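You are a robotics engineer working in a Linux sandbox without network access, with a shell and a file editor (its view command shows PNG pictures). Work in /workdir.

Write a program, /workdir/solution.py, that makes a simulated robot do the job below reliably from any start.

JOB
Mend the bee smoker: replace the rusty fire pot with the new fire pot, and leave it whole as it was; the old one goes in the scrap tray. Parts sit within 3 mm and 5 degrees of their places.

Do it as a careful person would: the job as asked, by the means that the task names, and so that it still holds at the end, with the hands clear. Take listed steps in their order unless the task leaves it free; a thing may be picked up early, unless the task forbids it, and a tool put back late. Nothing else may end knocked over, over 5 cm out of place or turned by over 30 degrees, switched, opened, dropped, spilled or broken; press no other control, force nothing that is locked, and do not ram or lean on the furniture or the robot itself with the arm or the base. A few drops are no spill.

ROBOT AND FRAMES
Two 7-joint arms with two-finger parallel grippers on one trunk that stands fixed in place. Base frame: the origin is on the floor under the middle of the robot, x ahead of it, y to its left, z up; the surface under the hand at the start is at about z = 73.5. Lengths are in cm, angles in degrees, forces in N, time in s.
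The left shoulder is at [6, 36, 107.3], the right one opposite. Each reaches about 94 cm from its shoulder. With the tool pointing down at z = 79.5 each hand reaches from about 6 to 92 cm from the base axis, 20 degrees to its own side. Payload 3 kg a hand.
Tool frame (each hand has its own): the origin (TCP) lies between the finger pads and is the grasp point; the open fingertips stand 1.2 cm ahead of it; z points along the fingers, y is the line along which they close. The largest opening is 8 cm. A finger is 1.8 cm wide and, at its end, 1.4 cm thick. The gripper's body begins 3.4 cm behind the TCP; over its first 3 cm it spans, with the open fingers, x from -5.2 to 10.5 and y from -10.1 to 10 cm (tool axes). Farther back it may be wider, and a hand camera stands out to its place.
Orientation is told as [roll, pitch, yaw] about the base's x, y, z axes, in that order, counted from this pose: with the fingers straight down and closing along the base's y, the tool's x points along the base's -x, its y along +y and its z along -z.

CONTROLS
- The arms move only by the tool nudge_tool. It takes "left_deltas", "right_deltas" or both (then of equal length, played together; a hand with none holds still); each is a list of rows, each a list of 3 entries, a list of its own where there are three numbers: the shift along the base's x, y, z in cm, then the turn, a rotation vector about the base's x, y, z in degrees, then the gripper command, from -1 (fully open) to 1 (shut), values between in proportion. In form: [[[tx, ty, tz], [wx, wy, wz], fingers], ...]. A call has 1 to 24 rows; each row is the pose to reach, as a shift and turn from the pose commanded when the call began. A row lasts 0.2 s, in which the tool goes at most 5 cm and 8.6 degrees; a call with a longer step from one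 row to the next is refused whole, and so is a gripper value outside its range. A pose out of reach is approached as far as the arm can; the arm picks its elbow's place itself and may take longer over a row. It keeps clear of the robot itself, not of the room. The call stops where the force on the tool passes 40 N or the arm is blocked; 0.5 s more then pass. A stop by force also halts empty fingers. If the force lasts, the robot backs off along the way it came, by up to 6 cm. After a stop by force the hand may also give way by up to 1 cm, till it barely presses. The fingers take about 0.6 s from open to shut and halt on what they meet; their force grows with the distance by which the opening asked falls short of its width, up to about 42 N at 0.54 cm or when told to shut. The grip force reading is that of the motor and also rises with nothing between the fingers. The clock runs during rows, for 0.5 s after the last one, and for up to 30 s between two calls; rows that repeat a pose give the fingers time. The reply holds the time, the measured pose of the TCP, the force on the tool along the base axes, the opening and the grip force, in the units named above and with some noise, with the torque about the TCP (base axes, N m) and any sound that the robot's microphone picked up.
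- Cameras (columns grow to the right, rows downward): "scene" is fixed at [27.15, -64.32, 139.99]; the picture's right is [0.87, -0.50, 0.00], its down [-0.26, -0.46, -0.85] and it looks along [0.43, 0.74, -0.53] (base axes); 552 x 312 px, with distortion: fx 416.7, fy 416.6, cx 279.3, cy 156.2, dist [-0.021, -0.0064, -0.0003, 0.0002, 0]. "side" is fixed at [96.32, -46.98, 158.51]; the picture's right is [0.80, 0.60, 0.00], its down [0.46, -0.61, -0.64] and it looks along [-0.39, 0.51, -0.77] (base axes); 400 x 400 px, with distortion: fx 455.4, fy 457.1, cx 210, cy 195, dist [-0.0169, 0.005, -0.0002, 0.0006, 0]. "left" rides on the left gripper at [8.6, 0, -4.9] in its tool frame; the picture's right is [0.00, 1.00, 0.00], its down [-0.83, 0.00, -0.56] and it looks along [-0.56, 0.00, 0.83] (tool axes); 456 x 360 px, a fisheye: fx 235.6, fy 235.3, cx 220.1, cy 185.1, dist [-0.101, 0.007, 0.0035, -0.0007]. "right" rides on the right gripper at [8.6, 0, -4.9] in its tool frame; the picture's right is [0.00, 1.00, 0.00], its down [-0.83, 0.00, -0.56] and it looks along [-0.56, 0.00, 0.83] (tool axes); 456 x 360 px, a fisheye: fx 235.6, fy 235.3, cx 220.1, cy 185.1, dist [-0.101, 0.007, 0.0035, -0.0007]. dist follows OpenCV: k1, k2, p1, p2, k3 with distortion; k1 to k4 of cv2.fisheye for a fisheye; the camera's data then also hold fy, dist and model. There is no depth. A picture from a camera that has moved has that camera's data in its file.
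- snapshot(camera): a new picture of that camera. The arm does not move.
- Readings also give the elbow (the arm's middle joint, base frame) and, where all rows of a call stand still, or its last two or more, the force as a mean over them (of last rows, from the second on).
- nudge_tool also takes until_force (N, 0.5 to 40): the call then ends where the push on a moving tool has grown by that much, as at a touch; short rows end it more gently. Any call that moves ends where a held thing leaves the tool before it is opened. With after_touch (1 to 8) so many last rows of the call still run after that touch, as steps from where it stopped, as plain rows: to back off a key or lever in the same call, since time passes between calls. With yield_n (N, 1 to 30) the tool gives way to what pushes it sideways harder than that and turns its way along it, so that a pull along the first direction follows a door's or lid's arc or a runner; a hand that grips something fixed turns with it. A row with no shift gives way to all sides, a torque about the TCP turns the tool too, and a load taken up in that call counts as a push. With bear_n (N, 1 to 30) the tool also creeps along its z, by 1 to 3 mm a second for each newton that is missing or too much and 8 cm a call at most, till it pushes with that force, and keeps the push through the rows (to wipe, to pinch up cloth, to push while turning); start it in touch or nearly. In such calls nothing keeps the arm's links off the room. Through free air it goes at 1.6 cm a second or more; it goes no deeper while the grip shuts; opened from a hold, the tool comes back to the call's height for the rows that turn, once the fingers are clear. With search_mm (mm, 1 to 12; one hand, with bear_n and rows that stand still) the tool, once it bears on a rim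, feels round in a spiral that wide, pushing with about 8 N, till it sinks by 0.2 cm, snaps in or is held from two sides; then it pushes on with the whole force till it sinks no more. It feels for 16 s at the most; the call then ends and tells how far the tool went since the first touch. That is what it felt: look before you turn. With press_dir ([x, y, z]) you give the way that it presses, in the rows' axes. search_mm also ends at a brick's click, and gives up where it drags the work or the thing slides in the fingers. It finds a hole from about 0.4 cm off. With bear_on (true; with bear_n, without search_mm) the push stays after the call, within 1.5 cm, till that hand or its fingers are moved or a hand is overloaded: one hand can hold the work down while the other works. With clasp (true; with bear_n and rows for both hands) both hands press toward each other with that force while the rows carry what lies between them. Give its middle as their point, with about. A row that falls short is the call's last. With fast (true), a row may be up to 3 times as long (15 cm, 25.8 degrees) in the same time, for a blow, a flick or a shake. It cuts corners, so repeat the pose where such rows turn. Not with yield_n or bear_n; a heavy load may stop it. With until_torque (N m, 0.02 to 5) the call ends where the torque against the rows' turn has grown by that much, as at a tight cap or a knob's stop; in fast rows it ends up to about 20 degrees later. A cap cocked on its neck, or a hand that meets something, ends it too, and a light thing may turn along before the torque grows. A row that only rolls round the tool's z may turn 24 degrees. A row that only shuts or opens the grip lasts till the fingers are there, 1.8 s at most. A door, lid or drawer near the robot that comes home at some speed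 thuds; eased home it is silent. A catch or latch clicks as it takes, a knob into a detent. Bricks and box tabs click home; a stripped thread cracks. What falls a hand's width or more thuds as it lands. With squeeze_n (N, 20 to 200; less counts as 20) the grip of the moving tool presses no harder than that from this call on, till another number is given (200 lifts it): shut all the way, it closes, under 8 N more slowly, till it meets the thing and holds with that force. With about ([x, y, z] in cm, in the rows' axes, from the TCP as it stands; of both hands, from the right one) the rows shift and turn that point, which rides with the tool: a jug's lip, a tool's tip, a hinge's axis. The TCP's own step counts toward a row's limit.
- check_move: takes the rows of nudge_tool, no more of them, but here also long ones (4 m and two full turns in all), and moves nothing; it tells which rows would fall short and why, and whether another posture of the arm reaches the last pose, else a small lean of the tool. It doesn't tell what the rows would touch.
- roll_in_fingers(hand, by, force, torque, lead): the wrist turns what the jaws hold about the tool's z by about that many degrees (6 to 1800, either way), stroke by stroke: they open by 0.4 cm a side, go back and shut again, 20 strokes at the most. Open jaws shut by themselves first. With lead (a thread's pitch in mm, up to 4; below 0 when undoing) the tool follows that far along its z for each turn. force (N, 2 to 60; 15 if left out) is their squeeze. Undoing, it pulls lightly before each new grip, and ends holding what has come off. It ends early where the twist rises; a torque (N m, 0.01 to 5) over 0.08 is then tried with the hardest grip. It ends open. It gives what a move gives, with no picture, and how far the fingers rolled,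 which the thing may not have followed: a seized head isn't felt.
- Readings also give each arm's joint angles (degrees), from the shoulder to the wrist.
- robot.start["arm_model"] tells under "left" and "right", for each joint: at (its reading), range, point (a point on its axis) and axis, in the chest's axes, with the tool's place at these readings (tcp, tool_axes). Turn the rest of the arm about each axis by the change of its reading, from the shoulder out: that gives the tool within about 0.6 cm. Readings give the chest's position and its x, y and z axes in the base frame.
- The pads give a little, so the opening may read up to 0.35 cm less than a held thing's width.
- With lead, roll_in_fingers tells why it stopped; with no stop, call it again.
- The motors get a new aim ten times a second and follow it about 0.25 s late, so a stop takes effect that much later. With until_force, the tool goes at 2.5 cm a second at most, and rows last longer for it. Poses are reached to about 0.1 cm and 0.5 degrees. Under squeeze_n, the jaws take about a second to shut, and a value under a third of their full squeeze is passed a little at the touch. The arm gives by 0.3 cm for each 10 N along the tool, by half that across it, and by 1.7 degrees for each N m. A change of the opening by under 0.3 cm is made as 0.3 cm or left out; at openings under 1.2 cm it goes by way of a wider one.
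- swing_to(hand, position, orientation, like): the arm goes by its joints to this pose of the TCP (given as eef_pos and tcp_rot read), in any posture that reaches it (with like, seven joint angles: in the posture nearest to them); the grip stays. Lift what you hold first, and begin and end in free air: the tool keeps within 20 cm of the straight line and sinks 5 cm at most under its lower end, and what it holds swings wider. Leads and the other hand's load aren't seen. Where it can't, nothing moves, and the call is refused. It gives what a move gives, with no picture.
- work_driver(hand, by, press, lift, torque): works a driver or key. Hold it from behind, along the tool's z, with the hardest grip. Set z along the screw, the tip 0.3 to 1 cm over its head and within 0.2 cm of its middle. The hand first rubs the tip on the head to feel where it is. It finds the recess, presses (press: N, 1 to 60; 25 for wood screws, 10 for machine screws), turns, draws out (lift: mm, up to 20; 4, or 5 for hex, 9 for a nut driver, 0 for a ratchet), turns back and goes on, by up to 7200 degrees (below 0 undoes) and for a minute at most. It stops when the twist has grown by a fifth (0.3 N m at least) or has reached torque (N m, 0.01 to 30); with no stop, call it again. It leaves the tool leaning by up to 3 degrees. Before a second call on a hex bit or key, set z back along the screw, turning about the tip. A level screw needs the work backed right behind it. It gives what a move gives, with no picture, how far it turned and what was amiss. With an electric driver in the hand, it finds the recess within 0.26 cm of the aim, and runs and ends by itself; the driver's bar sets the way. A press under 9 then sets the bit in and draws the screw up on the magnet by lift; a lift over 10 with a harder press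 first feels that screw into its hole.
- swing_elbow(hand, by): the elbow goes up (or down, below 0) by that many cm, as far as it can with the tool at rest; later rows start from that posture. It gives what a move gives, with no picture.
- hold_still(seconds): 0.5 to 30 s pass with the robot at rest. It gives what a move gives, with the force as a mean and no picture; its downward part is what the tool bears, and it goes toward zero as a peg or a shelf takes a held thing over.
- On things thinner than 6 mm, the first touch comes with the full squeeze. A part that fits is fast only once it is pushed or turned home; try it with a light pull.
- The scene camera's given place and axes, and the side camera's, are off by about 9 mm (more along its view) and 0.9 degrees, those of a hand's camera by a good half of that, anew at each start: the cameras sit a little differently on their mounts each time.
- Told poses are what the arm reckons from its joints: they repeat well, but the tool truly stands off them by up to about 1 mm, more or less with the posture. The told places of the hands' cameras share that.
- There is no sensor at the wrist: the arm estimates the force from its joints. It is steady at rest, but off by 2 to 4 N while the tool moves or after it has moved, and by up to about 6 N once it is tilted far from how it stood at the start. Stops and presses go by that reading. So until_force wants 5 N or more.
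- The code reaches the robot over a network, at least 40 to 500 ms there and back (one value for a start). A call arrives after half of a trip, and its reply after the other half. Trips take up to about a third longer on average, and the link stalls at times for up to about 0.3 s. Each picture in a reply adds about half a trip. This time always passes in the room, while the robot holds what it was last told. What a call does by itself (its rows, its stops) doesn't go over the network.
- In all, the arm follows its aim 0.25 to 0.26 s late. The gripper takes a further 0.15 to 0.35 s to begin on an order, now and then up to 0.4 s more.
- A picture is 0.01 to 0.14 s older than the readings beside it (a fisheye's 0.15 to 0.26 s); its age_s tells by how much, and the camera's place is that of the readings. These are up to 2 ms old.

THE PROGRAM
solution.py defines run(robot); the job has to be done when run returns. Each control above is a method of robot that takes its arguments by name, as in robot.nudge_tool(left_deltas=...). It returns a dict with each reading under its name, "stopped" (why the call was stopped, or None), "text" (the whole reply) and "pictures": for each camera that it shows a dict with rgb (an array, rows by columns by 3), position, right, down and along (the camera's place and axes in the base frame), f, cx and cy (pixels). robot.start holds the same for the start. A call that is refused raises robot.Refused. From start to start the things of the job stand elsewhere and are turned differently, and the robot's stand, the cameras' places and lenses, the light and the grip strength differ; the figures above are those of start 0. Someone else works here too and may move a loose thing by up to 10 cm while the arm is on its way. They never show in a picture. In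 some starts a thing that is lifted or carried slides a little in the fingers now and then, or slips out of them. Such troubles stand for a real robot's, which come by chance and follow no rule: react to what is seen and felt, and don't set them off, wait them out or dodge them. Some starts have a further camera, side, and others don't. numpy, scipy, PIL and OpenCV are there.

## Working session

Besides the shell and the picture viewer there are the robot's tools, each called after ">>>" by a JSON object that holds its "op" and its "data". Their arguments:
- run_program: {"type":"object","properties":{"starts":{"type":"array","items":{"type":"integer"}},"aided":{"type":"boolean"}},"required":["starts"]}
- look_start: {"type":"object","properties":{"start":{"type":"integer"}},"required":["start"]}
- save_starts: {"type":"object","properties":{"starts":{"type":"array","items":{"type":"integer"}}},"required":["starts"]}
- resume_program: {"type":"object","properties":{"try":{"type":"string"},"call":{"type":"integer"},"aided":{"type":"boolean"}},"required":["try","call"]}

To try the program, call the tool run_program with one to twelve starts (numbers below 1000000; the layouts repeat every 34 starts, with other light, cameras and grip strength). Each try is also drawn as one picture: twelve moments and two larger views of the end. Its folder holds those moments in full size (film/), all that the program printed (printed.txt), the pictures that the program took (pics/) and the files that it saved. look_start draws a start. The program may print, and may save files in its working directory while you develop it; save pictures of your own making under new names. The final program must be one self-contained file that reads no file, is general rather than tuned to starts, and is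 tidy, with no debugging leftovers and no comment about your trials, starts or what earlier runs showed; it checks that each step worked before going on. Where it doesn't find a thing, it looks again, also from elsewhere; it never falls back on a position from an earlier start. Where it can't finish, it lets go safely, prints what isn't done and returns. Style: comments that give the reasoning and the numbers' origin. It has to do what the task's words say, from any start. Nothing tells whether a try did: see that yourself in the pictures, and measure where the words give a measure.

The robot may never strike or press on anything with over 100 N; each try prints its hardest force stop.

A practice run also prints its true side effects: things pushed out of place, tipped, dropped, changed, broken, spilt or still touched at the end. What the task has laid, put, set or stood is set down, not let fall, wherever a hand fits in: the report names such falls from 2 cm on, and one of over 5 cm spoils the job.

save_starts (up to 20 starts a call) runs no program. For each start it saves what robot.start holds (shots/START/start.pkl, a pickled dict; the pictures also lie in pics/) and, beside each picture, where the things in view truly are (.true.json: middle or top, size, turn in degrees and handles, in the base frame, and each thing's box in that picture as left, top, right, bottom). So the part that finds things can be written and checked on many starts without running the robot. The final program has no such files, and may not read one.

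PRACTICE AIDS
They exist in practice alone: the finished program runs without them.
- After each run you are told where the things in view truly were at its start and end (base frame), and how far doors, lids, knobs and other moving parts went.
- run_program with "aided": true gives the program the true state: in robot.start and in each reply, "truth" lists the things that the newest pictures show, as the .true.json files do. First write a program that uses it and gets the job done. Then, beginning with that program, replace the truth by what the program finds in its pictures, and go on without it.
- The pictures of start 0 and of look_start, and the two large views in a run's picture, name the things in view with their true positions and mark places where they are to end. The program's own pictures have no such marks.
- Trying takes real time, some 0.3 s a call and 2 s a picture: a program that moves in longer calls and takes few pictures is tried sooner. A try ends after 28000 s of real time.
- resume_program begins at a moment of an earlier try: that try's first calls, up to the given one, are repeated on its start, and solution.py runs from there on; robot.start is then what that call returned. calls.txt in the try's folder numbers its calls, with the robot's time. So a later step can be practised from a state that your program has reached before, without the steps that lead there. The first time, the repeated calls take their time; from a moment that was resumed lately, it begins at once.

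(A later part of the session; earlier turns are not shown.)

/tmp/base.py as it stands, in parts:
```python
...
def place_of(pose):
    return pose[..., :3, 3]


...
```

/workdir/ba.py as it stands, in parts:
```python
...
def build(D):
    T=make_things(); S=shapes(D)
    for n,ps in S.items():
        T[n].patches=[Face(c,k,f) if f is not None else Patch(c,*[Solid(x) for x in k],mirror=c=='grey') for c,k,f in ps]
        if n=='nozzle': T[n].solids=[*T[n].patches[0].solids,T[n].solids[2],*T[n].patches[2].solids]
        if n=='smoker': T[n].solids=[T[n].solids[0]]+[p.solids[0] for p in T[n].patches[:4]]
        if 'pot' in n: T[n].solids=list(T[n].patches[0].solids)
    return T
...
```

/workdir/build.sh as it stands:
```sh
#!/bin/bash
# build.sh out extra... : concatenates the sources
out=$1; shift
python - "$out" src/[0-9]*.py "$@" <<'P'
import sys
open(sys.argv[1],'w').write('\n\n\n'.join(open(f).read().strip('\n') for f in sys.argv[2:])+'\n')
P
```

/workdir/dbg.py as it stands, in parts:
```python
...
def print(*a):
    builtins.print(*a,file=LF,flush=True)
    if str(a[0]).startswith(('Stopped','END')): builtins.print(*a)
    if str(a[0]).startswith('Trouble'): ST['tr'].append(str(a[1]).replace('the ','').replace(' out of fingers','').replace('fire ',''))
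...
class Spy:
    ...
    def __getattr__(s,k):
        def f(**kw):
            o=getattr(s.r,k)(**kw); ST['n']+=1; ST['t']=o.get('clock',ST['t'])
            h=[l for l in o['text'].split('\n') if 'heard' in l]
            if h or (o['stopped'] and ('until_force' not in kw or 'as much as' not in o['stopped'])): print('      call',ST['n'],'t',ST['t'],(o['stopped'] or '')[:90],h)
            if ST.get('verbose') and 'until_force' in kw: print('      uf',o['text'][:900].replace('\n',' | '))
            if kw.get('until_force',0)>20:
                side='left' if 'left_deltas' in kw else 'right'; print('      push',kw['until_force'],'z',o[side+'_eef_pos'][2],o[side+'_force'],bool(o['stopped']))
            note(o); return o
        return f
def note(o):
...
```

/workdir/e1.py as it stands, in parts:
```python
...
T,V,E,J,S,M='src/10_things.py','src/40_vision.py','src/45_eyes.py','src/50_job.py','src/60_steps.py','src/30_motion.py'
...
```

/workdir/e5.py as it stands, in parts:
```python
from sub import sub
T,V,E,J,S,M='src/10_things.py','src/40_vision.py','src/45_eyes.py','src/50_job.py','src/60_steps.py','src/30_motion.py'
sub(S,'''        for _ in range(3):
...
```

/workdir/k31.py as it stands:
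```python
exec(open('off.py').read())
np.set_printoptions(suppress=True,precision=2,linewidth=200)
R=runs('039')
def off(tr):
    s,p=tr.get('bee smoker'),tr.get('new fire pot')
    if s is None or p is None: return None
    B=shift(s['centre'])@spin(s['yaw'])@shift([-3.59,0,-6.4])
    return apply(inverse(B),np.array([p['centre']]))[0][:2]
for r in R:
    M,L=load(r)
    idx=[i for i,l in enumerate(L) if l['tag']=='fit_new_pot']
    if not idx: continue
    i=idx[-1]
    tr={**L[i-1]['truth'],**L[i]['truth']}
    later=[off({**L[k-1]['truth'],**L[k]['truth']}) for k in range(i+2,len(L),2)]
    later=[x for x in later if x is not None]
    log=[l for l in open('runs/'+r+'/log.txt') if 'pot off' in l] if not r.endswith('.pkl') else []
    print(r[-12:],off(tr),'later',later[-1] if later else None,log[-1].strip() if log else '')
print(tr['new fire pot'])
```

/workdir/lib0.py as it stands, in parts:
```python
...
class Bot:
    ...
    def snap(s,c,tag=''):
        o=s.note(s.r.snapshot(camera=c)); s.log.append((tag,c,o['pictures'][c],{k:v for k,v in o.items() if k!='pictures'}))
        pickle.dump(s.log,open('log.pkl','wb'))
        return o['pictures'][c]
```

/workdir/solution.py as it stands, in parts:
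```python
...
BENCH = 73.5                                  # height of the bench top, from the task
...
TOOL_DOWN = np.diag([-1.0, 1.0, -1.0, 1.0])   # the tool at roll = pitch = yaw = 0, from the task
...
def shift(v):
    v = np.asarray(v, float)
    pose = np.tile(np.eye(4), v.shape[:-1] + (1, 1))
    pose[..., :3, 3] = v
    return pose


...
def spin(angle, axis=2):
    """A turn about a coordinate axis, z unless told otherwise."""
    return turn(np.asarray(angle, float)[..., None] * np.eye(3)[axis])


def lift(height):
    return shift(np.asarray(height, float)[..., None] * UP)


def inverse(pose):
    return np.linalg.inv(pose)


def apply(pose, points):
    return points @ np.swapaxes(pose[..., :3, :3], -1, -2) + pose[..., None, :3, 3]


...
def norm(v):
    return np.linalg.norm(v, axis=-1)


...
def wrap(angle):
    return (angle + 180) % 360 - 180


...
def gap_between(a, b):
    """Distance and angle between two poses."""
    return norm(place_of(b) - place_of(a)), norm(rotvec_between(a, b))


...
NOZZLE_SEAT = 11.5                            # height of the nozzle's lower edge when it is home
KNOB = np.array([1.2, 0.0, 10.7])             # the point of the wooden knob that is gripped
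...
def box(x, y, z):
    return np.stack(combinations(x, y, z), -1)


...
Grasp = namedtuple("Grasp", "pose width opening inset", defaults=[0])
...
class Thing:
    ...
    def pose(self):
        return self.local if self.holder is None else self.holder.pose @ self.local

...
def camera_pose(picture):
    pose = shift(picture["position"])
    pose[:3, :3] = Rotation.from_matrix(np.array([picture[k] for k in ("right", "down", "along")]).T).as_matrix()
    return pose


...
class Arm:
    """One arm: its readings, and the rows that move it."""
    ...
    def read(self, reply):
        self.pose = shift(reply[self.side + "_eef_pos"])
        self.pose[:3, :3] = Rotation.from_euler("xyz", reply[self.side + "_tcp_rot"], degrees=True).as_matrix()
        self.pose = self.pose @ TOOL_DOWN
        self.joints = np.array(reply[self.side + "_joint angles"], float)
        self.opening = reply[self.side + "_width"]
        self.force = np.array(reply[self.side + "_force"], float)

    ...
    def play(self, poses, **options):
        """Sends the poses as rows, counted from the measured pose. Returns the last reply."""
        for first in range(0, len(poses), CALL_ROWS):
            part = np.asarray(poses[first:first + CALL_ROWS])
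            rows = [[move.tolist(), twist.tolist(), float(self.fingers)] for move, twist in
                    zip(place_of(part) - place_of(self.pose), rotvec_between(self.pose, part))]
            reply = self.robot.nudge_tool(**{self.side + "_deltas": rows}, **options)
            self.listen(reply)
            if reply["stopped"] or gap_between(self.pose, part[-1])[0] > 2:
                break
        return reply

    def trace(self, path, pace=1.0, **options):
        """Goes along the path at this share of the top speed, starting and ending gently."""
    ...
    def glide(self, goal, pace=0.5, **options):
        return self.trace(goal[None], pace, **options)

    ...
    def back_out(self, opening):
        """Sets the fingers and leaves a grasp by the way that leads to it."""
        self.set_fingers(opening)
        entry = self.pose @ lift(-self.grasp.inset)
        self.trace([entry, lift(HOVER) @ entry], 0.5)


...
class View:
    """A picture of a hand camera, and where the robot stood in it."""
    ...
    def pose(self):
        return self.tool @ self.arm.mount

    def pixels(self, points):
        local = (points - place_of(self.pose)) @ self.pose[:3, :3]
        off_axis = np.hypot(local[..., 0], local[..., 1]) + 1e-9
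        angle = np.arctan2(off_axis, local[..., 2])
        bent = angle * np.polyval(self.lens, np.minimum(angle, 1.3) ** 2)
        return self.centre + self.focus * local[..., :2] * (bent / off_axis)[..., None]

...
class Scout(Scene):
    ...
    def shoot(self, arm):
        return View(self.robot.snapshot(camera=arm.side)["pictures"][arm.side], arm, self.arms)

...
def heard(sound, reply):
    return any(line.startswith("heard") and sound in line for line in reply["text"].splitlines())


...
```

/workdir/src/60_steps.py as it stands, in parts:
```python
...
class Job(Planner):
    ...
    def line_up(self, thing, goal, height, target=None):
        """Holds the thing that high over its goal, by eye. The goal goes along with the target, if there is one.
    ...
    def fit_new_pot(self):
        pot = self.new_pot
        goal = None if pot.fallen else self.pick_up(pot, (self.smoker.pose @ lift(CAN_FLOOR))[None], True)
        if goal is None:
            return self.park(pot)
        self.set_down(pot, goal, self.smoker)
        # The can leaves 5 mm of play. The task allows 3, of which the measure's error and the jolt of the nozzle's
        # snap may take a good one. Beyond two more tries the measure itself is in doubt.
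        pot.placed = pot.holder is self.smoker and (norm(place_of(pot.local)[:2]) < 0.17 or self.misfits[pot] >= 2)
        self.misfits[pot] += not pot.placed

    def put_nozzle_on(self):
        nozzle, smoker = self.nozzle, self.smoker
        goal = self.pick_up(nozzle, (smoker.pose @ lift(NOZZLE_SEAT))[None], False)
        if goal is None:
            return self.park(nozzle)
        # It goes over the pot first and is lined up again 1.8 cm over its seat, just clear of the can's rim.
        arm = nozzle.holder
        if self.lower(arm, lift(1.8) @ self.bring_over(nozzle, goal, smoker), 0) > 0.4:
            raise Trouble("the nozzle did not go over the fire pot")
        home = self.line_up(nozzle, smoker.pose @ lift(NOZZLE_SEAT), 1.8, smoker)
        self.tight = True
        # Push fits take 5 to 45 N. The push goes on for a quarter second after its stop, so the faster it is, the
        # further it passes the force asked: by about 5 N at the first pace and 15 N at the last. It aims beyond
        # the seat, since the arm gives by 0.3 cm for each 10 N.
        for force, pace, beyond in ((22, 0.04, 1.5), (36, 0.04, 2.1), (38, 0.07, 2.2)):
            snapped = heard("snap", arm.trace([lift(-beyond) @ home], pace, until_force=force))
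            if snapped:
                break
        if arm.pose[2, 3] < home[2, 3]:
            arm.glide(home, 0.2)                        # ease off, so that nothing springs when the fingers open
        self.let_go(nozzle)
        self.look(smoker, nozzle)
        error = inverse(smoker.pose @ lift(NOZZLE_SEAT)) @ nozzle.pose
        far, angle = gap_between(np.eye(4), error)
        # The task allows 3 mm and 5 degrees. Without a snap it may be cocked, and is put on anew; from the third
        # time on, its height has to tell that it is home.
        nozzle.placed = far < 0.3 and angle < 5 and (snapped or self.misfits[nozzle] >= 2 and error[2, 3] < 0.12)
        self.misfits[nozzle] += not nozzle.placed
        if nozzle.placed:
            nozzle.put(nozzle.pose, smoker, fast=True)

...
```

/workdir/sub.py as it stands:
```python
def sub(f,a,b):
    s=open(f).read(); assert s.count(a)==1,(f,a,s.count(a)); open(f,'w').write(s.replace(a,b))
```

```bash
cd /workdir; cat > probe.py <<'P'
import builtins
def run(robot):
    class R:
        pass
    s=robot.hold_still(seconds=0.5)
    def pose_of(o,side):
        P=shift(o[side+'_eef_pos']); P[:3,:3]=Rotation.from_euler('xyz',o[side+'_tcp_rot'],degrees=True).as_matrix(); return P@TOOL_DOWN
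    side='left' if s['left_width']<4 else 'right'; oth='right' if side=='left' else 'left'
    arm=Arm.__new__(Arm); arm.robot,arm.side,arm.fingers=robot,side,1; arm.listen=arm.read; arm.read(s)
    SIZE={}
    def boxes():
        out=[]; at=np.zeros(3)
        for d in([0,0,0],[.33,.1,.21],[.1,.52,.43],[-.27,.3,.68],[-.1,-.36,.9],[.4,-.2,1.17],[0,0,0]):
            if len(out): robot.nudge_tool(**{oth+'_deltas':[[(np.array(d)-at).tolist(),[0,0,0],-1]]*2}); at=np.array(d,float)
            if len(out)==6: break
            o=robot.snapshot(camera=oth); out.append((o['pictures'][oth],{t['name']:t for t in o['truth']}))
        return out
    def fit(B,name):
        from scipy.optimize import least_squares
        t=B[0][1][name]; C=box(*[(-a/2,a/2) for a in t['size']])
        def res(p):
            r=[]
            for pic,tr in B:
                v=View.__new__(View); v.tool=camera_pose(pic); v.arm=R; R.mount=np.eye(4)
                v.focus,v.centre,v.lens=np.array([pic['f'],pic['fy']]),np.array([pic['cx'],pic['cy']]),[*pic['dist'][::-1],1]
                px=v.pixels(apply(shift([p[0],p[1],t['centre'][2]+p[3]])@spin(p[2]),C))
                r+=list(np.concatenate([px.min(0),px.max(0)])-tr[name]['box'])
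            return np.array(r)
        return res,np.array([*t['centre'][:2],t['yaw'],0])
    def moved(B0,B1,name):
        r0,p0=fit(B0,name); r1,p1=fit(B1,name)
        d=(r1(p0).reshape(-1,4).mean(0)-r0(p0).reshape(-1,4).mean(0))
        J=np.array([(r0(p0+e*0.01)-r0(p0)).reshape(-1,4).mean(0)/0.01 for e in np.eye(4)[:3]]).T
        J=np.vstack([J,[0,0,0.25]]); d=np.append(-d,0.25*wrap(p1[2]-p0[2]))
        x=np.linalg.lstsq(J,d,rcond=None)[0]; return x,(p1-p0)[:3],np.abs(J@x-d).max()
    B0=boxes(); t=B0[0][1]; S=shift(t['bee smoker']['centre'])@spin(t['bee smoker']['yaw'])@shift([-3.59,0,-6.4])
    arm.read(robot.hold_still(seconds=0.5))
    home=lift(NOZZLE_SEAT+BENCH+KNOB[2]-arm.pose[2,3])@arm.pose
    seat=S@lift(NOZZLE_SEAT); aim=seat@spin(-COUNTER,axis=1)@inverse(seat)@home
    log=[]
    for force, pace, beyond in PUSHES:
        o=arm.trace([lift(-beyond)@aim],pace,until_force=force); snapped=heard('snap',o); log.append((force,round(arm.pose[2,3],2),bool(o['stopped']),snapped))
        if snapped: break
    if arm.pose[2,3]<home[2,3]: arm.glide(home,0.2)
    arm.grasp=Grasp(None,0,0); arm.back_out(3.8)
    B1=boxes(); t1=B1[0][1]; A=S[:2,:2].T
    np.set_printoptions(precision=2,suppress=True)
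    (ds,rs,es),(dp,rp,ep)=moved(B0,B1,'bee smoker'),moved(B0,B1,'new fire pot')
    axis=A@ds[:2]-[0,3.59*np.radians(ds[2])]
    n=t1['smoker nozzle']; S1=shift(t1['bee smoker']['centre'])@spin(t1['bee smoker']['yaw'])@shift([-3.59,0,-6.4])
    print('PROBE',side,COUNTER,log,'can',axis,'pot',A@dp[:2],'DRIFT',A@dp[:2]-axis,'| rounded',A@rs[:2],A@rp[:2],'res %.2f %.2f'%(es,ep),'nozzle',apply(inverse(S1),np.array([n['centre']]))[0]-[-.44,0,17.5],'tilt',n['tilt'])
P
cat > mkprobe.sh <<'P'
#!/bin/bash
echo "COUNTER=$1; PUSHES=${2:-((22,0.04,1.5),(36,0.04,2.1),(38,0.07,2.2))}" > /tmp/var.py; ./build.sh solution.py /tmp/var.py probe.py
P
chmod +x mkprobe.sh; ./mkprobe.sh 0; for r in 039_start119 039_start135 039_start131 039_start113 039_start140; do grep -n "push 22" -B1 runs/$r/log.txt | head -3;  tail -22 runs/$r/calls.txt | tr '\n' ';' | sed 's/nudge_tool/n/g;s/snapshot/S/g'; echo; done; sed -n 100,121p runs/039_start131/calls.txt | tr '\n' ';' | sed 's/nudge_tool/n/g;s/snapshot/S/g'
```

```text
12-   pick nozzle left (0, 2.28)
13:      push 22 z 96.01 [-1.4, -1.5, 0.3] True
91 238.0 s n;92 239.9 s n;93 246.6 s n;94 251.6 s n;95 252.0 s S;96 252.6 s S;97 255.5 s n;98 257.2 s n;99 260.3 s n;100 260.7 s S;101 261.3 s S;102 267.3 s n;103 271.8 s n;104 273.5 s n;105 276.6 s n;106 278.7 s n;107 279.1 s S;108 279.7 s S;109 286.1 s n;110 290.5 s n;111 290.9 s S;112 291.5 s S;
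20-   pick nozzle left (12, 2.28)
21:      push 22 z 96.18 [-0.6, -1.6, 0.9] True
108 287.6 s n;109 289.6 s n;110 296.7 s n;111 301.4 s n;112 301.8 s S;113 302.3 s S;114 305.1 s n;115 306.7 s n;116 308.4 s n;117 311.2 s n;118 311.5 s S;119 312.1 s S;120 318.0 s n;121 322.2 s n;122 325.3 s n;123 327.4 s n;124 327.7 s S;125 328.3 s S;126 334.9 s n;127 339.1 s n;128 339.5 s S;129 340.0 s S;
17-   pick nozzle left (0, 2.28)
18:      push 22 z 96.07 [2.1, 2.1, 1.9] True
--
139 316.2 s n;140 317.6 s n;141 323.9 s n;142 324.9 s n;143 328.3 s n;144 331.5 s n;145 331.6 s S;146 331.8 s S;147 334.1 s n;148 336.7 s n;149 336.8 s S;150 336.9 s S;151 342.1 s n;152 345.6 s n;153 347.8 s n;154 349.6 s n;155 349.7 s S;156 349.8 s S;157 355.5 s n;158 358.4 s n;159 358.5 s S;160 358.6 s S;
16-      call 110 t 243.1 stopped in row 20 (left hand): the force on the tool changed by as much as was asked; the  ['heard: snap']
17:      push 22 z 95.8 [-0.6, -2.7, -3.7] True
97 212.9 s S;98 215.6 s n;99 217.8 s n;100 219.8 s n;101 221.6 s n;102 227.5 s n;103 231.9 s n;104 232.0 s S;105 232.1 s S;106 235.9 s n;107 236.0 s S;108 236.1 s S;109 238.6 s n;110 243.1 s n;111 245.5 s n;112 247.3 s n;113 247.4 s S;114 247.5 s S;115 253.1 s n;116 257.2 s n;117 257.3 s S;118 257.4 s S;
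11-   pick nozzle left (12, 2.28)
12:      push 22 z 95.95 [0.9, 0.2, -1.4] True
89 206.8 s n;90 209.1 s n;91 211.0 s n;92 212.7 s n;93 219.3 s n;94 223.4 s n;95 223.5 s S;96 223.7 s S;97 226.3 s n;98 228.9 s n;99 229.0 s S;100 229.1 s S;101 234.7 s n;102 238.7 s n;103 241.2 s n;104 243.0 s n;105 243.1 s S;106 243.2 s S;107 249.2 s n;108 253.4 s n;109 253.5 s S;110 253.7 s S;
100 224.9 s n;101 227.3 s n;102 229.3 s n;103 231.1 s n;104 233.3 s n;105 239.4 s n;106 246.3 s n;107 248.9 s n;108 249.0 s S;109 249.1 s S;110 251.6 s n;111 254.3 s n;112 254.4 s S;113 254.6 s S;114 257.1 s n;115 261.2 s n;116 264.6 s n;117 266.9 s n;118 268.9 s n;119 270.7 s n;120 270.8 s S;121 270.9 s S;
```

>>> {"op": "resume_program", "data": {"try": "040_start153", "call": 106, "aided": true}}

```text
start 153: the program crashed; ended at 246 s after 30 calls; force stops 0; side effects: none; picture: runs/046_start153/film.png
truly, at the start (base frame, cm): bee smoker middle [65.9, -4.0, 79.9], turned -115.0 degrees; new fire pot middle [51.4, -16.4, 80.7], turned -40.0 degrees; smoker nozzle middle [67.6, -0.3, 91.0], turned -115.0 degrees; porch scrap top [61.3, 23.9, 73.9], turned -90.0 degrees; scrap tray middle [61.3, 23.9, 75.0], turned -90.0 degrees
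truly, at the end (base frame, cm): bee smoker middle [66.4, -2.8, 79.9], turned -115.0 degrees; new fire pot middle [67.7, 0.2, 81.2], turned -25.0 degrees; smoker nozzle middle [68.2, 0.7, 91.0], turned -115.0 degrees; rusty fire pot middle [61.3, 23.8, 81.2], turned -105.0 degrees; porch scrap top [61.3, 23.9, 73.9], turned -90.0 degrees; smoker leaflet middle [97.3, -0.9, 86.8], turned -95.0 degrees; scrap tray middle [61.3, 23.9, 75.0], turned -90.0 degrees
Traceback (most recent call last):
  File "solution.py", line 1700, in run
    (ds,rs,es),(dp,rp,ep)=moved(B0,B1,'bee smoker'),moved(B0,B1,'new fire pot')
                          ~~~~~^^^^^^^^^^^^^^^^^^^^
  File "solution.py", line 1684, in moved
    d=(r1(p0).reshape(-1,4).mean(0)-r0(p0).reshape(-1,4).mean(0))
       ~~^^^^
  File "solution.py", line 1679, in res
    r+=list(np.concatenate([px.min(0),px.max(0)])-tr[name]['box'])
                                                  ~~~~~~~~^^^^^^^
KeyError: 'box'
```

```bash
cd /workdir; cat > probe.py <<'P'
def run(robot):
    s=robot.hold_still(seconds=0.5)
    side='left' if s['left_width']<4 else 'right'; oth='right' if side=='left' else 'left'
    arm=Arm.__new__(Arm); arm.robot,arm.side,arm.fingers=robot,side,1; arm.listen=arm.read; arm.read(s)
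    def truth(): return {t['name']:t for t in robot.snapshot(camera=oth)['truth']}
    def fr(t): return shift(t['bee smoker']['centre'])@spin(t['bee smoker']['yaw'])@shift([-3.59,0,-6.4])
    def rel(S,t,n): return apply(inverse(S),np.array([t[n]['centre']]))[0]
    t=truth(); S=fr(t)
    home=lift(NOZZLE_SEAT+BENCH+KNOB[2]-arm.pose[2,3])@arm.pose
    seat=S@lift(NOZZLE_SEAT); aim=seat@spin(-COUNTER,axis=1)@inverse(seat)@home
    log=[]
    for force, pace, beyond in PUSHES:
        o=arm.trace([lift(-beyond)@aim],pace,until_force=force); snapped=heard('snap',o); log.append((force,float(round(arm.pose[2,3],2)),snapped))
        if snapped: break
    if arm.pose[2,3]<home[2,3]: arm.glide(home,0.2)
    arm.grasp=Grasp(None,0,0); arm.back_out(3.8)
    t1=truth(); S1=fr(t1); np.set_printoptions(precision=2,suppress=True)
    print('PROBE',side,COUNTER,log,'can',place_of(inverse(S)@S1)[:2],'drift',(rel(S1,t1,'new fire pot')-rel(S,t,'new fire pot'))[:2],'nozzle',rel(S1,t1,'smoker nozzle')-[-.44,0,17.5],'tilt',t1['smoker nozzle']['tilt'])
P
./mkprobe.sh 2
```

```text
(no output)
```

>>> {"op": "resume_program", "data": {"try": "040_start153", "call": 106, "aided": true}}

```text
start 153: the program ran to its end; ended at 234 s after 8 calls; force stops 0; side effects: none; picture: runs/047_start153/film.png
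truly, at the start (base frame, cm): bee smoker middle [65.9, -4.0, 79.9], turned -115.0 degrees; new fire pot middle [51.4, -16.4, 80.7], turned -40.0 degrees; smoker nozzle middle [67.6, -0.3, 91.0], turned -115.0 degrees; porch scrap top [61.3, 23.9, 73.9], turned -90.0 degrees; scrap tray middle [61.3, 23.9, 75.0], turned -90.0 degrees
truly, at the end (base frame, cm): bee smoker middle [66.5, -3.0, 79.9], turned -114.0 degrees; new fire pot middle [67.7, 0.2, 81.2], turned -24.0 degrees; smoker nozzle middle [68.2, 0.7, 91.0], turned -114.0 degrees; rusty fire pot middle [61.3, 23.8, 81.2], turned -105.0 degrees; porch scrap top [61.3, 23.9, 73.9], turned -90.0 degrees; smoker leaflet middle [97.3, -0.9, 86.8], turned -95.0 degrees; scrap tray middle [61.3, 23.9, 75.0], turned -90.0 degrees
PROBE left 2 [(22, 96.16, False), (36, 95.69, True)] can [-0.18  0.01] drift [-0.01 -0.1 ] nozzle [-0.04  0.05  0.  ] tilt 0
```

>>> {"op": "resume_program", "data": {"try": "039_start131", "call": 114, "aided": true}}

```text
start 131: the program ran to its end; ended at 270 s after 7 calls; force stops 0; side effects: none; picture: runs/048_start131/film.png
truly, at the start (base frame, cm): bee smoker middle [50.1, -12.3, 79.9], turned -45.0 degrees; new fire pot middle [71.4, -15.3, 80.7], turned -24.0 degrees; smoker nozzle middle [47.2, -9.4, 91.0], turned -45.0 degrees; porch scrap top [65.2, 11.2, 73.9], turned -66.0 degrees; scrap tray middle [65.2, 11.2, 75.0], turned -66.0 degrees; smoker leaflet middle [90.3, 5.8, 86.8], turned -84.0 degrees
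truly, at the end (base frame, cm): bee smoker middle [49.4, -11.6, 79.9], turned -46.0 degrees; new fire pot middle [47.0, -9.0, 81.2], turned -19.0 degrees; smoker nozzle middle [46.6, -8.7, 91.0], turned -46.0 degrees; rusty fire pot middle [65.2, 11.1, 81.2], turned -38.0 degrees; porch scrap top [65.2, 11.2, 73.9], turned -66.0 degrees; scrap tray middle [65.2, 11.2, 75.0], turned -66.0 degrees
PROBE left 2 [(22, 96.17, False), (36, 95.75, True)] can [-0.14 -0.  ] drift [0. 0.] nozzle [-0.  0.  0.] tilt 0
```

>>> {"op": "resume_program", "data": {"try": "039_start135", "call": 119, "aided": true}}

```text
start 135: the program ran to its end; ended at 330 s after 7 calls; force stops 0; side effects: none; picture: runs/049_start135/film.png
truly, at the start (base frame, cm): bee smoker middle [75.1, -2.7, 79.9], turned -160.0 degrees; new fire pot middle [70.7, -22.2, 80.7], turned -52.0 degrees; smoker nozzle middle [78.9, -1.3, 91.0], turned -160.0 degrees; porch scrap top [62.5, 20.1, 73.9], turned -111.0 degrees; scrap tray middle [62.5, 20.1, 75.0], turned -111.0 degrees
truly, at the end (base frame, cm): bee smoker middle [76.0, -2.3, 79.9], turned -160.0 degrees; new fire pot middle [79.3, -1.2, 81.2], turned -43.0 degrees; smoker nozzle middle [79.9, -1.0, 91.0], turned -160.0 degrees; rusty fire pot middle [62.5, 19.8, 81.2], turned -138.0 degrees; porch scrap top [62.5, 20.1, 73.9], turned -111.0 degrees; smoker leaflet middle [104.1, 8.1, 86.8], turned -72.0 degrees; scrap tray middle [62.5, 20.1, 75.0], turned -111.0 degrees
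PROBE left 2 [(22, 96.3, False), (36, 95.9, True)] can [-0.22 -0.03] drift [-0.  0.] nozzle [-0.08  0.11  0.  ] tilt 1
```

```bash
cd /workdir; python - <<'P'
exec(open('sub.py').read())
f='src/60_steps.py'
sub(f,'''        # The can leaves 5 mm of play. The task allows 3, of which the measure's error and the jolt of the nozzle's
        # snap may take a good one. Beyond two more tries the measure itself is in doubt.
        pot.placed = pot.holder is self.smoker and (norm(place_of(pot.local)[:2]) < 0.17 or self.misfits[pot] >= 2)
''','''        # The can leaves 5 mm of play. The task allows 3, of which half is kept for the jolt of the nozzle's snap.
        # As the arm itself is only good to 1 mm, each further try gets a little of that half.
        pot.placed = pot.holder is self.smoker and norm(place_of(pot.local)[:2]) < 0.14 + 0.03 * self.misfits[pot]
''')
sub(f,'''        home = self.line_up(nozzle, smoker.pose @ lift(NOZZLE_SEAT), 1.8, smoker)
        self.tight = True
''','''        self.line_up(nozzle, smoker.pose @ lift(NOZZLE_SEAT), 1.8, smoker)
        self.tight = True
        # The knob stands off the axis, so a push on it would cock the nozzle and drive the can from under the pot.
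        # The hand leans toward the spout against that.
        home = smoker.pose @ lift(NOZZLE_SEAT) @ spin(-2, axis=1) @ inverse(nozzle.local)
''')
sub(f,'''        if arm.pose[2, 3] < home[2, 3]:
            arm.glide(home, 0.2)                        # ease off, so that nothing springs when the fingers open
''','''        for _ in range(2):                              # ease off, so that nothing springs when the fingers open
            if arm.force[2] > 7:                        # more than the error of the reading
                arm.glide(lift(0.02 * arm.force[2]) @ arm.pose, 0.04)
''')
sub(f,'''        far, angle = gap_between(np.eye(4), error)
''','''        far, angle = gap_between(shift(nozzle.middle), error @ shift(nozzle.middle))
''')
sub(f,"nozzle.placed = far < 0.3 and","nozzle.placed = far < 0.28 and")
sub('dbg.py',"            note(o); return o\n","            if ST['tag']=='put_nozzle_on' and k=='nudge_tool' and 'until_force' not in kw and ST.get('pushed',-9)>ST['n']-3: side='left' if 'left_deltas' in kw else 'right'; print('      after',o[side+'_eef_pos'][2],o[side+'_force'],o[side+'_width'])\n            if kw.get('until_force',0)>20: ST['pushed']=ST['n']\n            note(o); return o\n")
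P
./build.sh solution.py dbg.py; sed -n '/def put_nozzle_on/,/def next_step/p' src/60_steps.py
```

```text
    def put_nozzle_on(self):
        nozzle, smoker = self.nozzle, self.smoker
        goal = self.pick_up(nozzle, (smoker.pose @ lift(NOZZLE_SEAT))[None], False)
        if goal is None:
            return self.park(nozzle)
        # It goes over the pot first and is lined up again 1.8 cm over its seat, just clear of the can's rim.
        arm = nozzle.holder
        if self.lower(arm, lift(1.8) @ self.bring_over(nozzle, goal, smoker), 0) > 0.4:
            raise Trouble("the nozzle did not go over the fire pot")
        self.line_up(nozzle, smoker.pose @ lift(NOZZLE_SEAT), 1.8, smoker)
        self.tight = True
        # The knob stands off the axis, so a push on it would cock the nozzle and drive the can from under the pot.
        # The hand leans toward the spout against that.
        home = smoker.pose @ lift(NOZZLE_SEAT) @ spin(-2, axis=1) @ inverse(nozzle.local)
        # Push fits take 5 to 45 N. The push goes on for a quarter second after its stop, so the faster it is, the
        # further it passes the force asked: by about 5 N at the first pace and 15 N at the last. It aims beyond
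        # the seat, since the arm gives by 0.3 cm for each 10 N.
        for force, pace, beyond in ((22, 0.04, 1.5), (36, 0.04, 2.1), (38, 0.07, 2.2)):
            snapped = heard("snap", arm.trace([lift(-beyond) @ home], pace, until_force=force))
            if snapped:
                break
        for _ in range(2):                              # ease off, so that nothing springs when the fingers open
            if arm.force[2] > 7:                        # more than the error of the reading
                arm.glide(lift(0.02 * arm.force[2]) @ arm.pose, 0.04)
        self.let_go(nozzle)
        self.look(smoker, nozzle)
        error = inverse(smoker.pose @ lift(NOZZLE_SEAT)) @ nozzle.pose
        far, angle = gap_between(shift(nozzle.middle), error @ shift(nozzle.middle))
        # The task allows 3 mm and 5 degrees. Without a snap it may be cocked, and is put on anew; from the third
        # time on, its height has to tell that it is home.
        nozzle.placed = far < 0.28 and angle < 5 and (snapped or self.misfits[nozzle] >= 2 and error[2, 3] < 0.12)
        self.misfits[nozzle] += not nozzle.placed
        if nozzle.placed:
            nozzle.put(nozzle.pose, smoker, fast=True)

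    def next_step(self):
```

>>> {"op": "run_program", "data": {"starts": [153,131,135,140,113,116,142,115,127,24,152,146], "aided": true}}

```text
start 153: the program ran to its end; ended at 224 s after 110 calls; force stops 0; side effects: none; picture: runs/050_start153/film.png
truly, at the start (base frame, cm): bee smoker middle [65.9, -4.0, 79.9], turned -115.0 degrees; new fire pot middle [51.4, -16.4, 80.7], turned -40.0 degrees; smoker nozzle middle [67.6, -0.3, 91.0], turned -115.0 degrees; porch scrap top [61.3, 23.9, 73.9], turned -90.0 degrees; scrap tray middle [61.3, 23.9, 75.0], turned -90.0 degrees
truly, at the end (base frame, cm): bee smoker middle [66.4, -2.9, 79.9], turned -115.0 degrees; new fire pot middle [68.0, 0.4, 81.2], turned -35.0 degrees; smoker nozzle middle [68.2, 0.7, 91.0], turned -115.0 degrees; rusty fire pot middle [61.4, 23.9, 81.2], turned -105.0 degrees; porch scrap top [61.3, 23.9, 73.9], turned -90.0 degrees; scrap tray middle [61.3, 23.9, 75.0], turned -90.0 degrees
END nozzle [0.01 0.11 0.  ] yaw 0.0 tilt 1 cpu 41 []

start 131: the program ran to its end; ended at 247 s after 118 calls; force stops 0; side effects: none; picture: runs/050_start131/film.png
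truly, at the start (base frame, cm): bee smoker middle [50.1, -12.3, 79.9], turned -45.0 degrees; new fire pot middle [71.4, -15.3, 80.7], turned -24.0 degrees; smoker nozzle middle [47.2, -9.4, 91.0], turned -45.0 degrees; porch scrap top [65.2, 11.2, 73.9], turned -66.0 degrees; scrap tray middle [65.2, 11.2, 75.0], turned -66.0 degrees; smoker leaflet middle [90.3, 5.8, 86.8], turned -84.0 degrees
truly, at the end (base frame, cm): bee smoker middle [49.4, -11.3, 79.9], turned -46.0 degrees; new fire pot middle [47.0, -8.9, 81.2], turned -8.0 degrees; smoker nozzle middle [46.6, -8.4, 91.0], turned -45.0 degrees; rusty fire pot middle [65.2, 11.0, 81.2], turned -30.0 degrees; porch scrap top [65.2, 11.2, 73.9], turned -66.0 degrees
END nozzle [-0.  0.  0.] yaw 1.0 tilt 0 cpu 41 []

start 135: the program ran to its end; ended at 318 s after 129 calls; force stops 0; side effects: none; picture: runs/050_start135/film.png
truly, at the start (base frame, cm): bee smoker middle [75.1, -2.7, 79.9], turned -160.0 degrees; new fire pot middle [70.7, -22.2, 80.7], turned -52.0 degrees; smoker nozzle middle [78.9, -1.3, 91.0], turned -160.0 degrees; porch scrap top [62.5, 20.1, 73.9], turned -111.0 degrees; scrap tray middle [62.5, 20.1, 75.0], turned -111.0 degrees
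truly, at the end (base frame, cm): bee smoker middle [76.1, -2.4, 79.9], turned -159.0 degrees; new fire pot middle [79.4, -1.2, 81.2], turned -56.0 degrees; smoker nozzle middle [79.9, -0.9, 91.0], turned -159.0 degrees; rusty fire pot middle [62.3, 20.1, 81.2], turned -152.0 degrees; porch scrap top [62.5, 20.1, 73.9], turned -111.0 degrees; scrap tray middle [62.5, 20.1, 75.0], turned -111.0 degrees
END nozzle [-0.06 -0.04  0.  ] yaw 0.0 tilt 1 cpu 53 ['rusty pot slipped']

start 140: the program ran to its end; ended at 325 s after 156 calls; force stops 0; side effects: none; picture: runs/050_start140/film.png
truly, at the start (base frame, cm): bee smoker middle [74.7, -0.5, 79.9], turned -147.0 degrees; new fire pot middle [48.6, 2.7, 80.7], turned 48.0 degrees; smoker nozzle middle [78.1, 1.7, 91.0], turned -147.0 degrees; porch scrap top [53.7, 23.6, 73.9], turned -120.0 degrees; scrap tray middle [53.7, 23.6, 75.0], turned -120.0 degrees
truly, at the end (base frame, cm): bee smoker middle [75.2, -0.2, 79.9], turned -148.0 degrees; new fire pot middle [78.2, 1.7, 81.2], turned -16.0 degrees; smoker nozzle middle [78.7, 1.9, 91.0], turned -148.0 degrees; rusty fire pot middle [53.7, 23.5, 81.2], turned -115.0 degrees; porch scrap top [53.7, 23.6, 73.9], turned -120.0 degrees; scrap tray middle [53.7, 23.6, 75.0], turned -120.0 degrees
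END nozzle [-0.05  0.07  0.  ] yaw 0.0 tilt 1 cpu 63 ['rusty pot slipped', 'nozzle slipped']

start 113: the program ran to its end; ended at 236 s after 118 calls; force stops 0; side effects: none; picture: runs/050_start113/film.png
truly, at the start (base frame, cm): bee smoker middle [71.2, -2.3, 79.9], turned -39.0 degrees; new fire pot middle [55.4, -9.1, 80.7], turned 126.0 degrees; smoker nozzle middle [68.1, 0.2, 91.0], turned -39.0 degrees; porch scrap top [82.0, 26.3, 73.9], turned -54.0 degrees
truly, at the end (base frame, cm): bee smoker middle [70.9, -2.0, 79.9], turned -38.0 degrees; new fire pot middle [68.1, 0.3, 81.2], turned 142.0 degrees; smoker nozzle middle [67.7, 0.5, 91.0], turned -37.0 degrees; rusty fire pot middle [82.0, 26.4, 81.2], turned -9.0 degrees; porch scrap top [82.0, 26.3, 73.9], turned -54.0 degrees
END nozzle [-0.03 -0.    0.  ] yaw 1.0 tilt 0 cpu 37 []

start 116: the program ran to its end; ended at 318 s after 159 calls; force stops 0; side effects: none; picture: runs/050_start116/film.png
truly, at the start (base frame, cm): bee smoker middle [73.9, -3.6, 79.9], turned -63.0 degrees; new fire pot middle [73.7, -24.8, 80.7], turned -27.0 degrees; smoker nozzle middle [72.1, 0.0, 91.0], turned -63.0 degrees; porch scrap top [63.1, 22.7, 73.9], turned -55.0 degrees; scrap tray middle [63.1, 22.7, 75.0], turned -55.0 degrees
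truly, at the end (base frame, cm): bee smoker middle [73.4, -2.3, 79.9], turned -64.0 degrees; new fire pot middle [71.8, 0.8, 81.2], turned 56.0 degrees; smoker nozzle middle [71.6, 1.4, 91.0], turned -62.0 degrees; rusty fire pot middle [63.2, 22.6, 81.2], turned -59.0 degrees; porch scrap top [63.1, 22.7, 73.9], turned -55.0 degrees; scrap tray middle [63.1, 22.7, 75.0], turned -55.0 degrees
END nozzle [-0.08  0.    0.  ] yaw 2.0 tilt 0 cpu 54 ['new pot slipped']

start 142: the program ran to its end; ended at 460 s after 195 calls; force stops 0; side effects: none; picture: runs/050_start142/film.png
truly, at the start (base frame, cm): bee smoker middle [68.8, -11.8, 79.9], turned -87.0 degrees; new fire pot middle [86.3, -2.2, 80.7], turned -43.0 degrees; smoker nozzle middle [68.5, -7.8, 91.0], turned -87.0 degrees; porch scrap top [76.6, 18.7, 73.9], turned -104.0 degrees; scrap tray middle [76.6, 18.7, 75.0], turned -104.0 degrees
truly, at the end (base frame, cm): bee smoker middle [68.6, -10.8, 79.9], turned -87.0 degrees; new fire pot middle [68.3, -7.2, 81.2], turned -88.0 degrees; smoker nozzle middle [68.4, -6.8, 91.0], turned -87.0 degrees; rusty fire pot middle [76.6, 18.7, 81.2], turned -46.0 degrees; porch scrap top [76.6, 18.7, 73.9], turned -104.0 degrees
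END nozzle [0.03 0.01 0.  ] yaw 0.0 tilt 0 cpu 76 ['rusty pot slipped', 'rusty pot slipped', 'rusty pot slipped', 'nozzle slipped']

start 115: the program ran to its end; ended at 250 s after 121 calls; force stops 0; side effects: none; picture: runs/050_start115/film.png
truly, at the start (base frame, cm): bee smoker middle [74.9, -15.1, 79.9], turned -162.0 degrees; new fire pot middle [58.6, -24.2, 80.7], turned -57.0 degrees; smoker nozzle middle [78.7, -13.9, 91.0], turned -162.0 degrees; porch scrap top [71.7, 13.7, 73.9], turned -94.0 degrees; scrap tray middle [71.7, 13.7, 75.0], turned -94.0 degrees
truly, at the end (base frame, cm): bee smoker middle [75.5, -15.6, 79.9], turned -161.0 degrees; new fire pot middle [78.9, -14.4, 81.2], turned -53.0 degrees; smoker nozzle middle [79.4, -14.2, 91.1], turned -161.0 degrees; rusty fire pot middle [71.8, 13.5, 81.2], turned -152.0 degrees; porch scrap top [71.7, 13.7, 73.9], turned -94.0 degrees
END nozzle [-0.11 -0.05  0.1 ] yaw 0.0 tilt 2 cpu 38 []

start 127: the program ran to its end; ended at 350 s after 140 calls; force stops 0; side effects: none; picture: runs/050_start127/film.png
truly, at the start (base frame, cm): bee smoker middle [80.3, -15.8, 79.9], turned -124.0 degrees; new fire pot middle [56.3, -33.8, 80.7], turned -157.0 degrees; smoker nozzle middle [82.5, -12.4, 91.0], turned -124.0 degrees; porch scrap top [59.0, 2.4, 73.9], turned -65.0 degrees
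truly, at the end (base frame, cm): bee smoker middle [80.5, -15.4, 79.9], turned -125.0 degrees; new fire pot middle [82.4, -12.5, 81.2], turned -148.0 degrees; smoker nozzle middle [82.9, -12.0, 91.1], turned -125.0 degrees; rusty fire pot middle [59.0, 2.3, 81.2], turned -105.0 degrees; porch scrap top [59.0, 2.4, 73.9], turned -65.0 degrees
END nozzle [-0.13  0.02  0.1 ] yaw 0.0 tilt 1 cpu 43 []

start 24: the program ran to its end; ended at 324 s after 138 calls; force stops 0; side effects: none; picture: runs/050_start24/film.png
truly, at the start (base frame, cm): bee smoker middle [51.1, -8.2, 79.9], turned -94.0 degrees; new fire pot middle [64.8, -4.1, 80.7], turned 31.0 degrees; smoker nozzle middle [51.4, -4.2, 91.0], turned -94.0 degrees; porch scrap top [58.0, 20.7, 73.9], turned 162.0 degrees; scrap tray middle [58.0, 20.7, 75.0], turned 162.0 degrees
truly, at the end (base frame, cm): bee smoker middle [51.5, -7.5, 79.9], turned -94.0 degrees; new fire pot middle [51.6, -3.9, 81.2], turned 22.0 degrees; smoker nozzle middle [51.7, -3.5, 91.0], turned -94.0 degrees; rusty fire pot middle [57.9, 20.6, 81.2], turned -78.0 degrees; porch scrap top [58.0, 20.7, 73.9], turned 162.0 degrees; scrap tray middle [58.0, 20.7, 75.0], turned 162.0 degrees
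END nozzle [ 0.03 -0.08  0.  ] yaw 0.0 tilt 0 cpu 49 ['new pot slipped']

start 152: the program ran to its end; ended at 274 s after 113 calls; force stops 0; side effects: none; picture: runs/050_start152/film.png
truly, at the start (base frame, cm): bee smoker middle [55.1, -1.4, 79.9], turned -135.0 degrees; new fire pot middle [71.7, 0.5, 80.7], turned 33.0 degrees; smoker nozzle middle [58.0, 1.5, 91.0], turned -135.0 degrees; porch scrap top [62.3, 20.7, 73.9], turned -54.0 degrees; scrap tray middle [62.3, 20.7, 75.0], turned -54.0 degrees
truly, at the end (base frame, cm): bee smoker middle [55.6, -0.9, 79.9], turned -136.0 degrees; new fire pot middle [58.1, 1.5, 81.2], turned 18.0 degrees; smoker nozzle middle [58.5, 1.9, 91.0], turned -135.0 degrees; rusty fire pot middle [62.2, 20.6, 81.2], turned -114.0 degrees; porch scrap top [62.3, 20.7, 73.9], turned -54.0 degrees; scrap tray middle [62.3, 20.7, 75.0], turned -54.0 degrees
END nozzle [-0.  0.  0.] yaw 1.0 tilt 0 cpu 41 []

start 146: the program ran to its end; ended at 505 s after 204 calls; force stops 0; side effects: none; picture: runs/050_start146/film.png
truly, at the start (base frame, cm): bee smoker middle [72.8, -2.5, 79.9], turned -68.0 degrees; new fire pot middle [77.3, -23.3, 80.7], turned -106.0 degrees; smoker nozzle middle [71.3, 1.3, 91.0], turned -68.0 degrees; porch scrap top [65.0, 18.6, 73.9], turned -101.0 degrees; scrap tray middle [65.0, 18.6, 75.0], turned -101.0 degrees
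truly, at the end (base frame, cm): bee smoker middle [72.9, -2.0, 79.9], turned -69.0 degrees; new fire pot middle [71.6, 1.5, 81.2], turned -30.0 degrees; smoker nozzle middle [71.4, 2.0, 91.1], turned -68.0 degrees; rusty fire pot middle [64.9, 18.7, 81.2], turned -62.0 degrees; porch scrap top [65.0, 18.6, 73.9], turned -101.0 degrees; scrap tray middle [65.0, 18.6, 75.0], turned -101.0 degrees
END nozzle [-0.24  0.03  0.1 ] yaw 1.0 tilt 2 cpu 96 ['rusty pot slipped', 'new pot slipped']
```

```bash
cd /workdir; export OMP_NUM_THREADS=1 OPENBLAS_NUM_THREADS=1; sed -i "s/^R=.*/R=runs('050')/" k31.py k33.py; python k31.py | head -12; python k33.py | head -14; for s in 146 115 127 153; do grep -A12 "^put_nozzle_on" runs/050_start$s/log.txt | grep "push\|after\|nozzle off" | tail -6; echo; done
```

```text
050_start113 [-0.03  0.03] later [-0.03  0.09] pot off [-0.01  0.08] True
050_start115 [0.02 0.13] later [-0.02 -0.03] pot off [-0.03  0.06] True
050_start116 [ 0.1  -0.08] later [ 0.1  -0.08] pot off [0.09 0.01] True
050_start127 [ 0.21 -0.05] later [ 0.12 -0.11] pot off [ 0.07 -0.04] True
050_start131 [ 0.06 -0.06] later [ 0.2  -0.06] pot off [ 0.08 -0.03] True
050_start135 [0.08 0.  ] later [0.08 0.06] pot off [0.02 0.07] True
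050_start140 [0.04 0.04] later [ 0.04 -0.02] pot off [-0.03  0.03] True
050_start142 [-0.03 -0.15] later [-0.02 -0.11] pot off [-0.04 -0.07] True
050_start146 [-0.05  0.07] later [-0.14  0.04] pot off [0.04 0.02] True
050_start152 [0.05 0.  ] later [0.12 0.01] pot off [0.07 0.05] True
050_start153 [-0.08  0.06] later [-0.08  0.06] pot off [-0.03 -0.02] True
050_start24 [-0.01 -0.15] later [-0.01 -0.15] pot off [-0.06 -0.08] True
050_start113 l hover [-0.53  0.01] tilt 1 end [-0.47 -0.  ] smoker moved [-0.14  0.01] pot rel [0.   0.06] toolz [-0.   -0.01 -1.  ] tooly [0.23 0.97] 36
050_start115 r hover [-0.46 -0.02] tilt 0 end [-0.55 -0.05] smoker moved [-0.06  0.13] pot rel [-0.03 -0.16] toolz [-0.01 -0.   -1.  ] tooly [ 0.7  -0.71] 22
050_start116 l hover [-0.52  0.  ] tilt 0 end [-0.52  0.  ] smoker moved [-0.13 -0.05] pot rel [-0. -0.] toolz [ 0. -0. -1.] tooly [-0.02  1.  ] 36
050_start127 r hover [-0.38 -0.09] tilt 0 end [-0.57  0.02] smoker moved [ 0.14 -0.02] pot rel [-0.08 -0.06] toolz [-0.3   0.3  -0.91] tooly [-0.71 -0.7 ] 36
050_start131 l hover [-0.58 -0.  ] tilt 0 end [-0.44  0.  ] smoker moved [-0.35  0.06] pot rel [0.14 0.  ] toolz [-0. -0. -1.] tooly [0.86 0.51] 36
050_start135 l hover [-0.49 -0.11] tilt 0 end [-0.5  -0.04] smoker moved [-0.22 -0.03] pot rel [0.   0.06] toolz [-0.06  0.2  -0.98] tooly [-0.97 -0.26] 36
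050_start140 l hover [-0.46 -0.06] tilt 0 end [-0.49  0.07] smoker moved [-0.05 -0.08] pot rel [ 0.08 -0.05] toolz [-0.1   0.18 -0.98] tooly [-0.86 -0.5 ] 36
050_start142 l hover [-0.42 -0.02] tilt 0 end [-0.41  0.01] smoker moved [-0.11 -0.09] pot rel [0.01 0.04] toolz [ 0.    0.01 -1.  ] tooly [-0.25  0.97] 36
050_start146 l hover [-0.55  0.16] tilt 0 end [-0.68  0.03] smoker moved [-0. -0.] pot rel [-0.09 -0.03] toolz [ 0.21 -0.01 -0.98] tooly [0.02 1.  ] 22
050_start152 l hover [-0.51  0.  ] tilt 1 end [-0.44  0.  ] smoker moved [-0.14  0.  ] pot rel [0.07 0.01] toolz [-0.    0.01 -1.  ] tooly [-0.87  0.49] 36
050_start153 l hover [-0.52  0.07] tilt 0 end [-0.43  0.11] smoker moved [-0.22  0.01] pot rel [ 0. -0.] toolz [-0. -0. -1.] tooly [-0.71  0.71] 36
050_start24 r hover [-0.42  0.02] tilt 0 end [-0.41 -0.08] smoker moved [-0.21  0.19] pot rel [ 0. -0.] toolz [-0.01  0.   -1.  ] tooly [-0. -1.] 36
[-0.49 -0.   -0.49  0.01 -0.13  0.01  0.01 -0.01  0.11  0.03]
[0.06 0.07 0.08 0.05 0.12 0.08 0.06 0.06 0.04 0.04]
      push 22 z 95.9 [-3.2, -0.1, 1.5] True
      after 95.78 [-0.7, 0.1, 0.8] 3.82
      after 101.83 [-0.1, -1.0, 0.0] 3.82
   nozzle off [ 0.18 -0.01  0.2 ] [-1.84 -0.22  0.19] True

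      push 22 z 95.76 [0.6, 0.4, 1.7] True
      after 95.66 [1.8, 0.6, 2.6] 3.82
      after 101.73 [1.0, -0.1, 1.7] 3.82
   nozzle off [0.06 0.03 0.08] [-1.04  1.44  0.38] True

      push 22 z 96.01 [0.2, -0.2, -2.5] True
      push 36 z 95.8 [-7.1, -3.3, 30.1] False
      after 95.78 [-4.4, -1.9, 20.8] 2.22
      after 95.79 [-3.3, -2.9, 15.6] 2.22
   nozzle off [ 0.06 -0.03  0.12] [-1.19  1.48 -0.33] True

      push 22 z 96.15 [3.2, 1.6, -1.4] True
      push 36 z 95.71 [1.2, 0.7, -1.0] True
      after 95.62 [1.8, 1.0, -1.5] 3.84
      after 101.64 [1.5, -1.2, -3.5] 3.84
   nozzle off [ 0.15  0.12 -0.  ] [-0.48  0.7  -0.51] True
```

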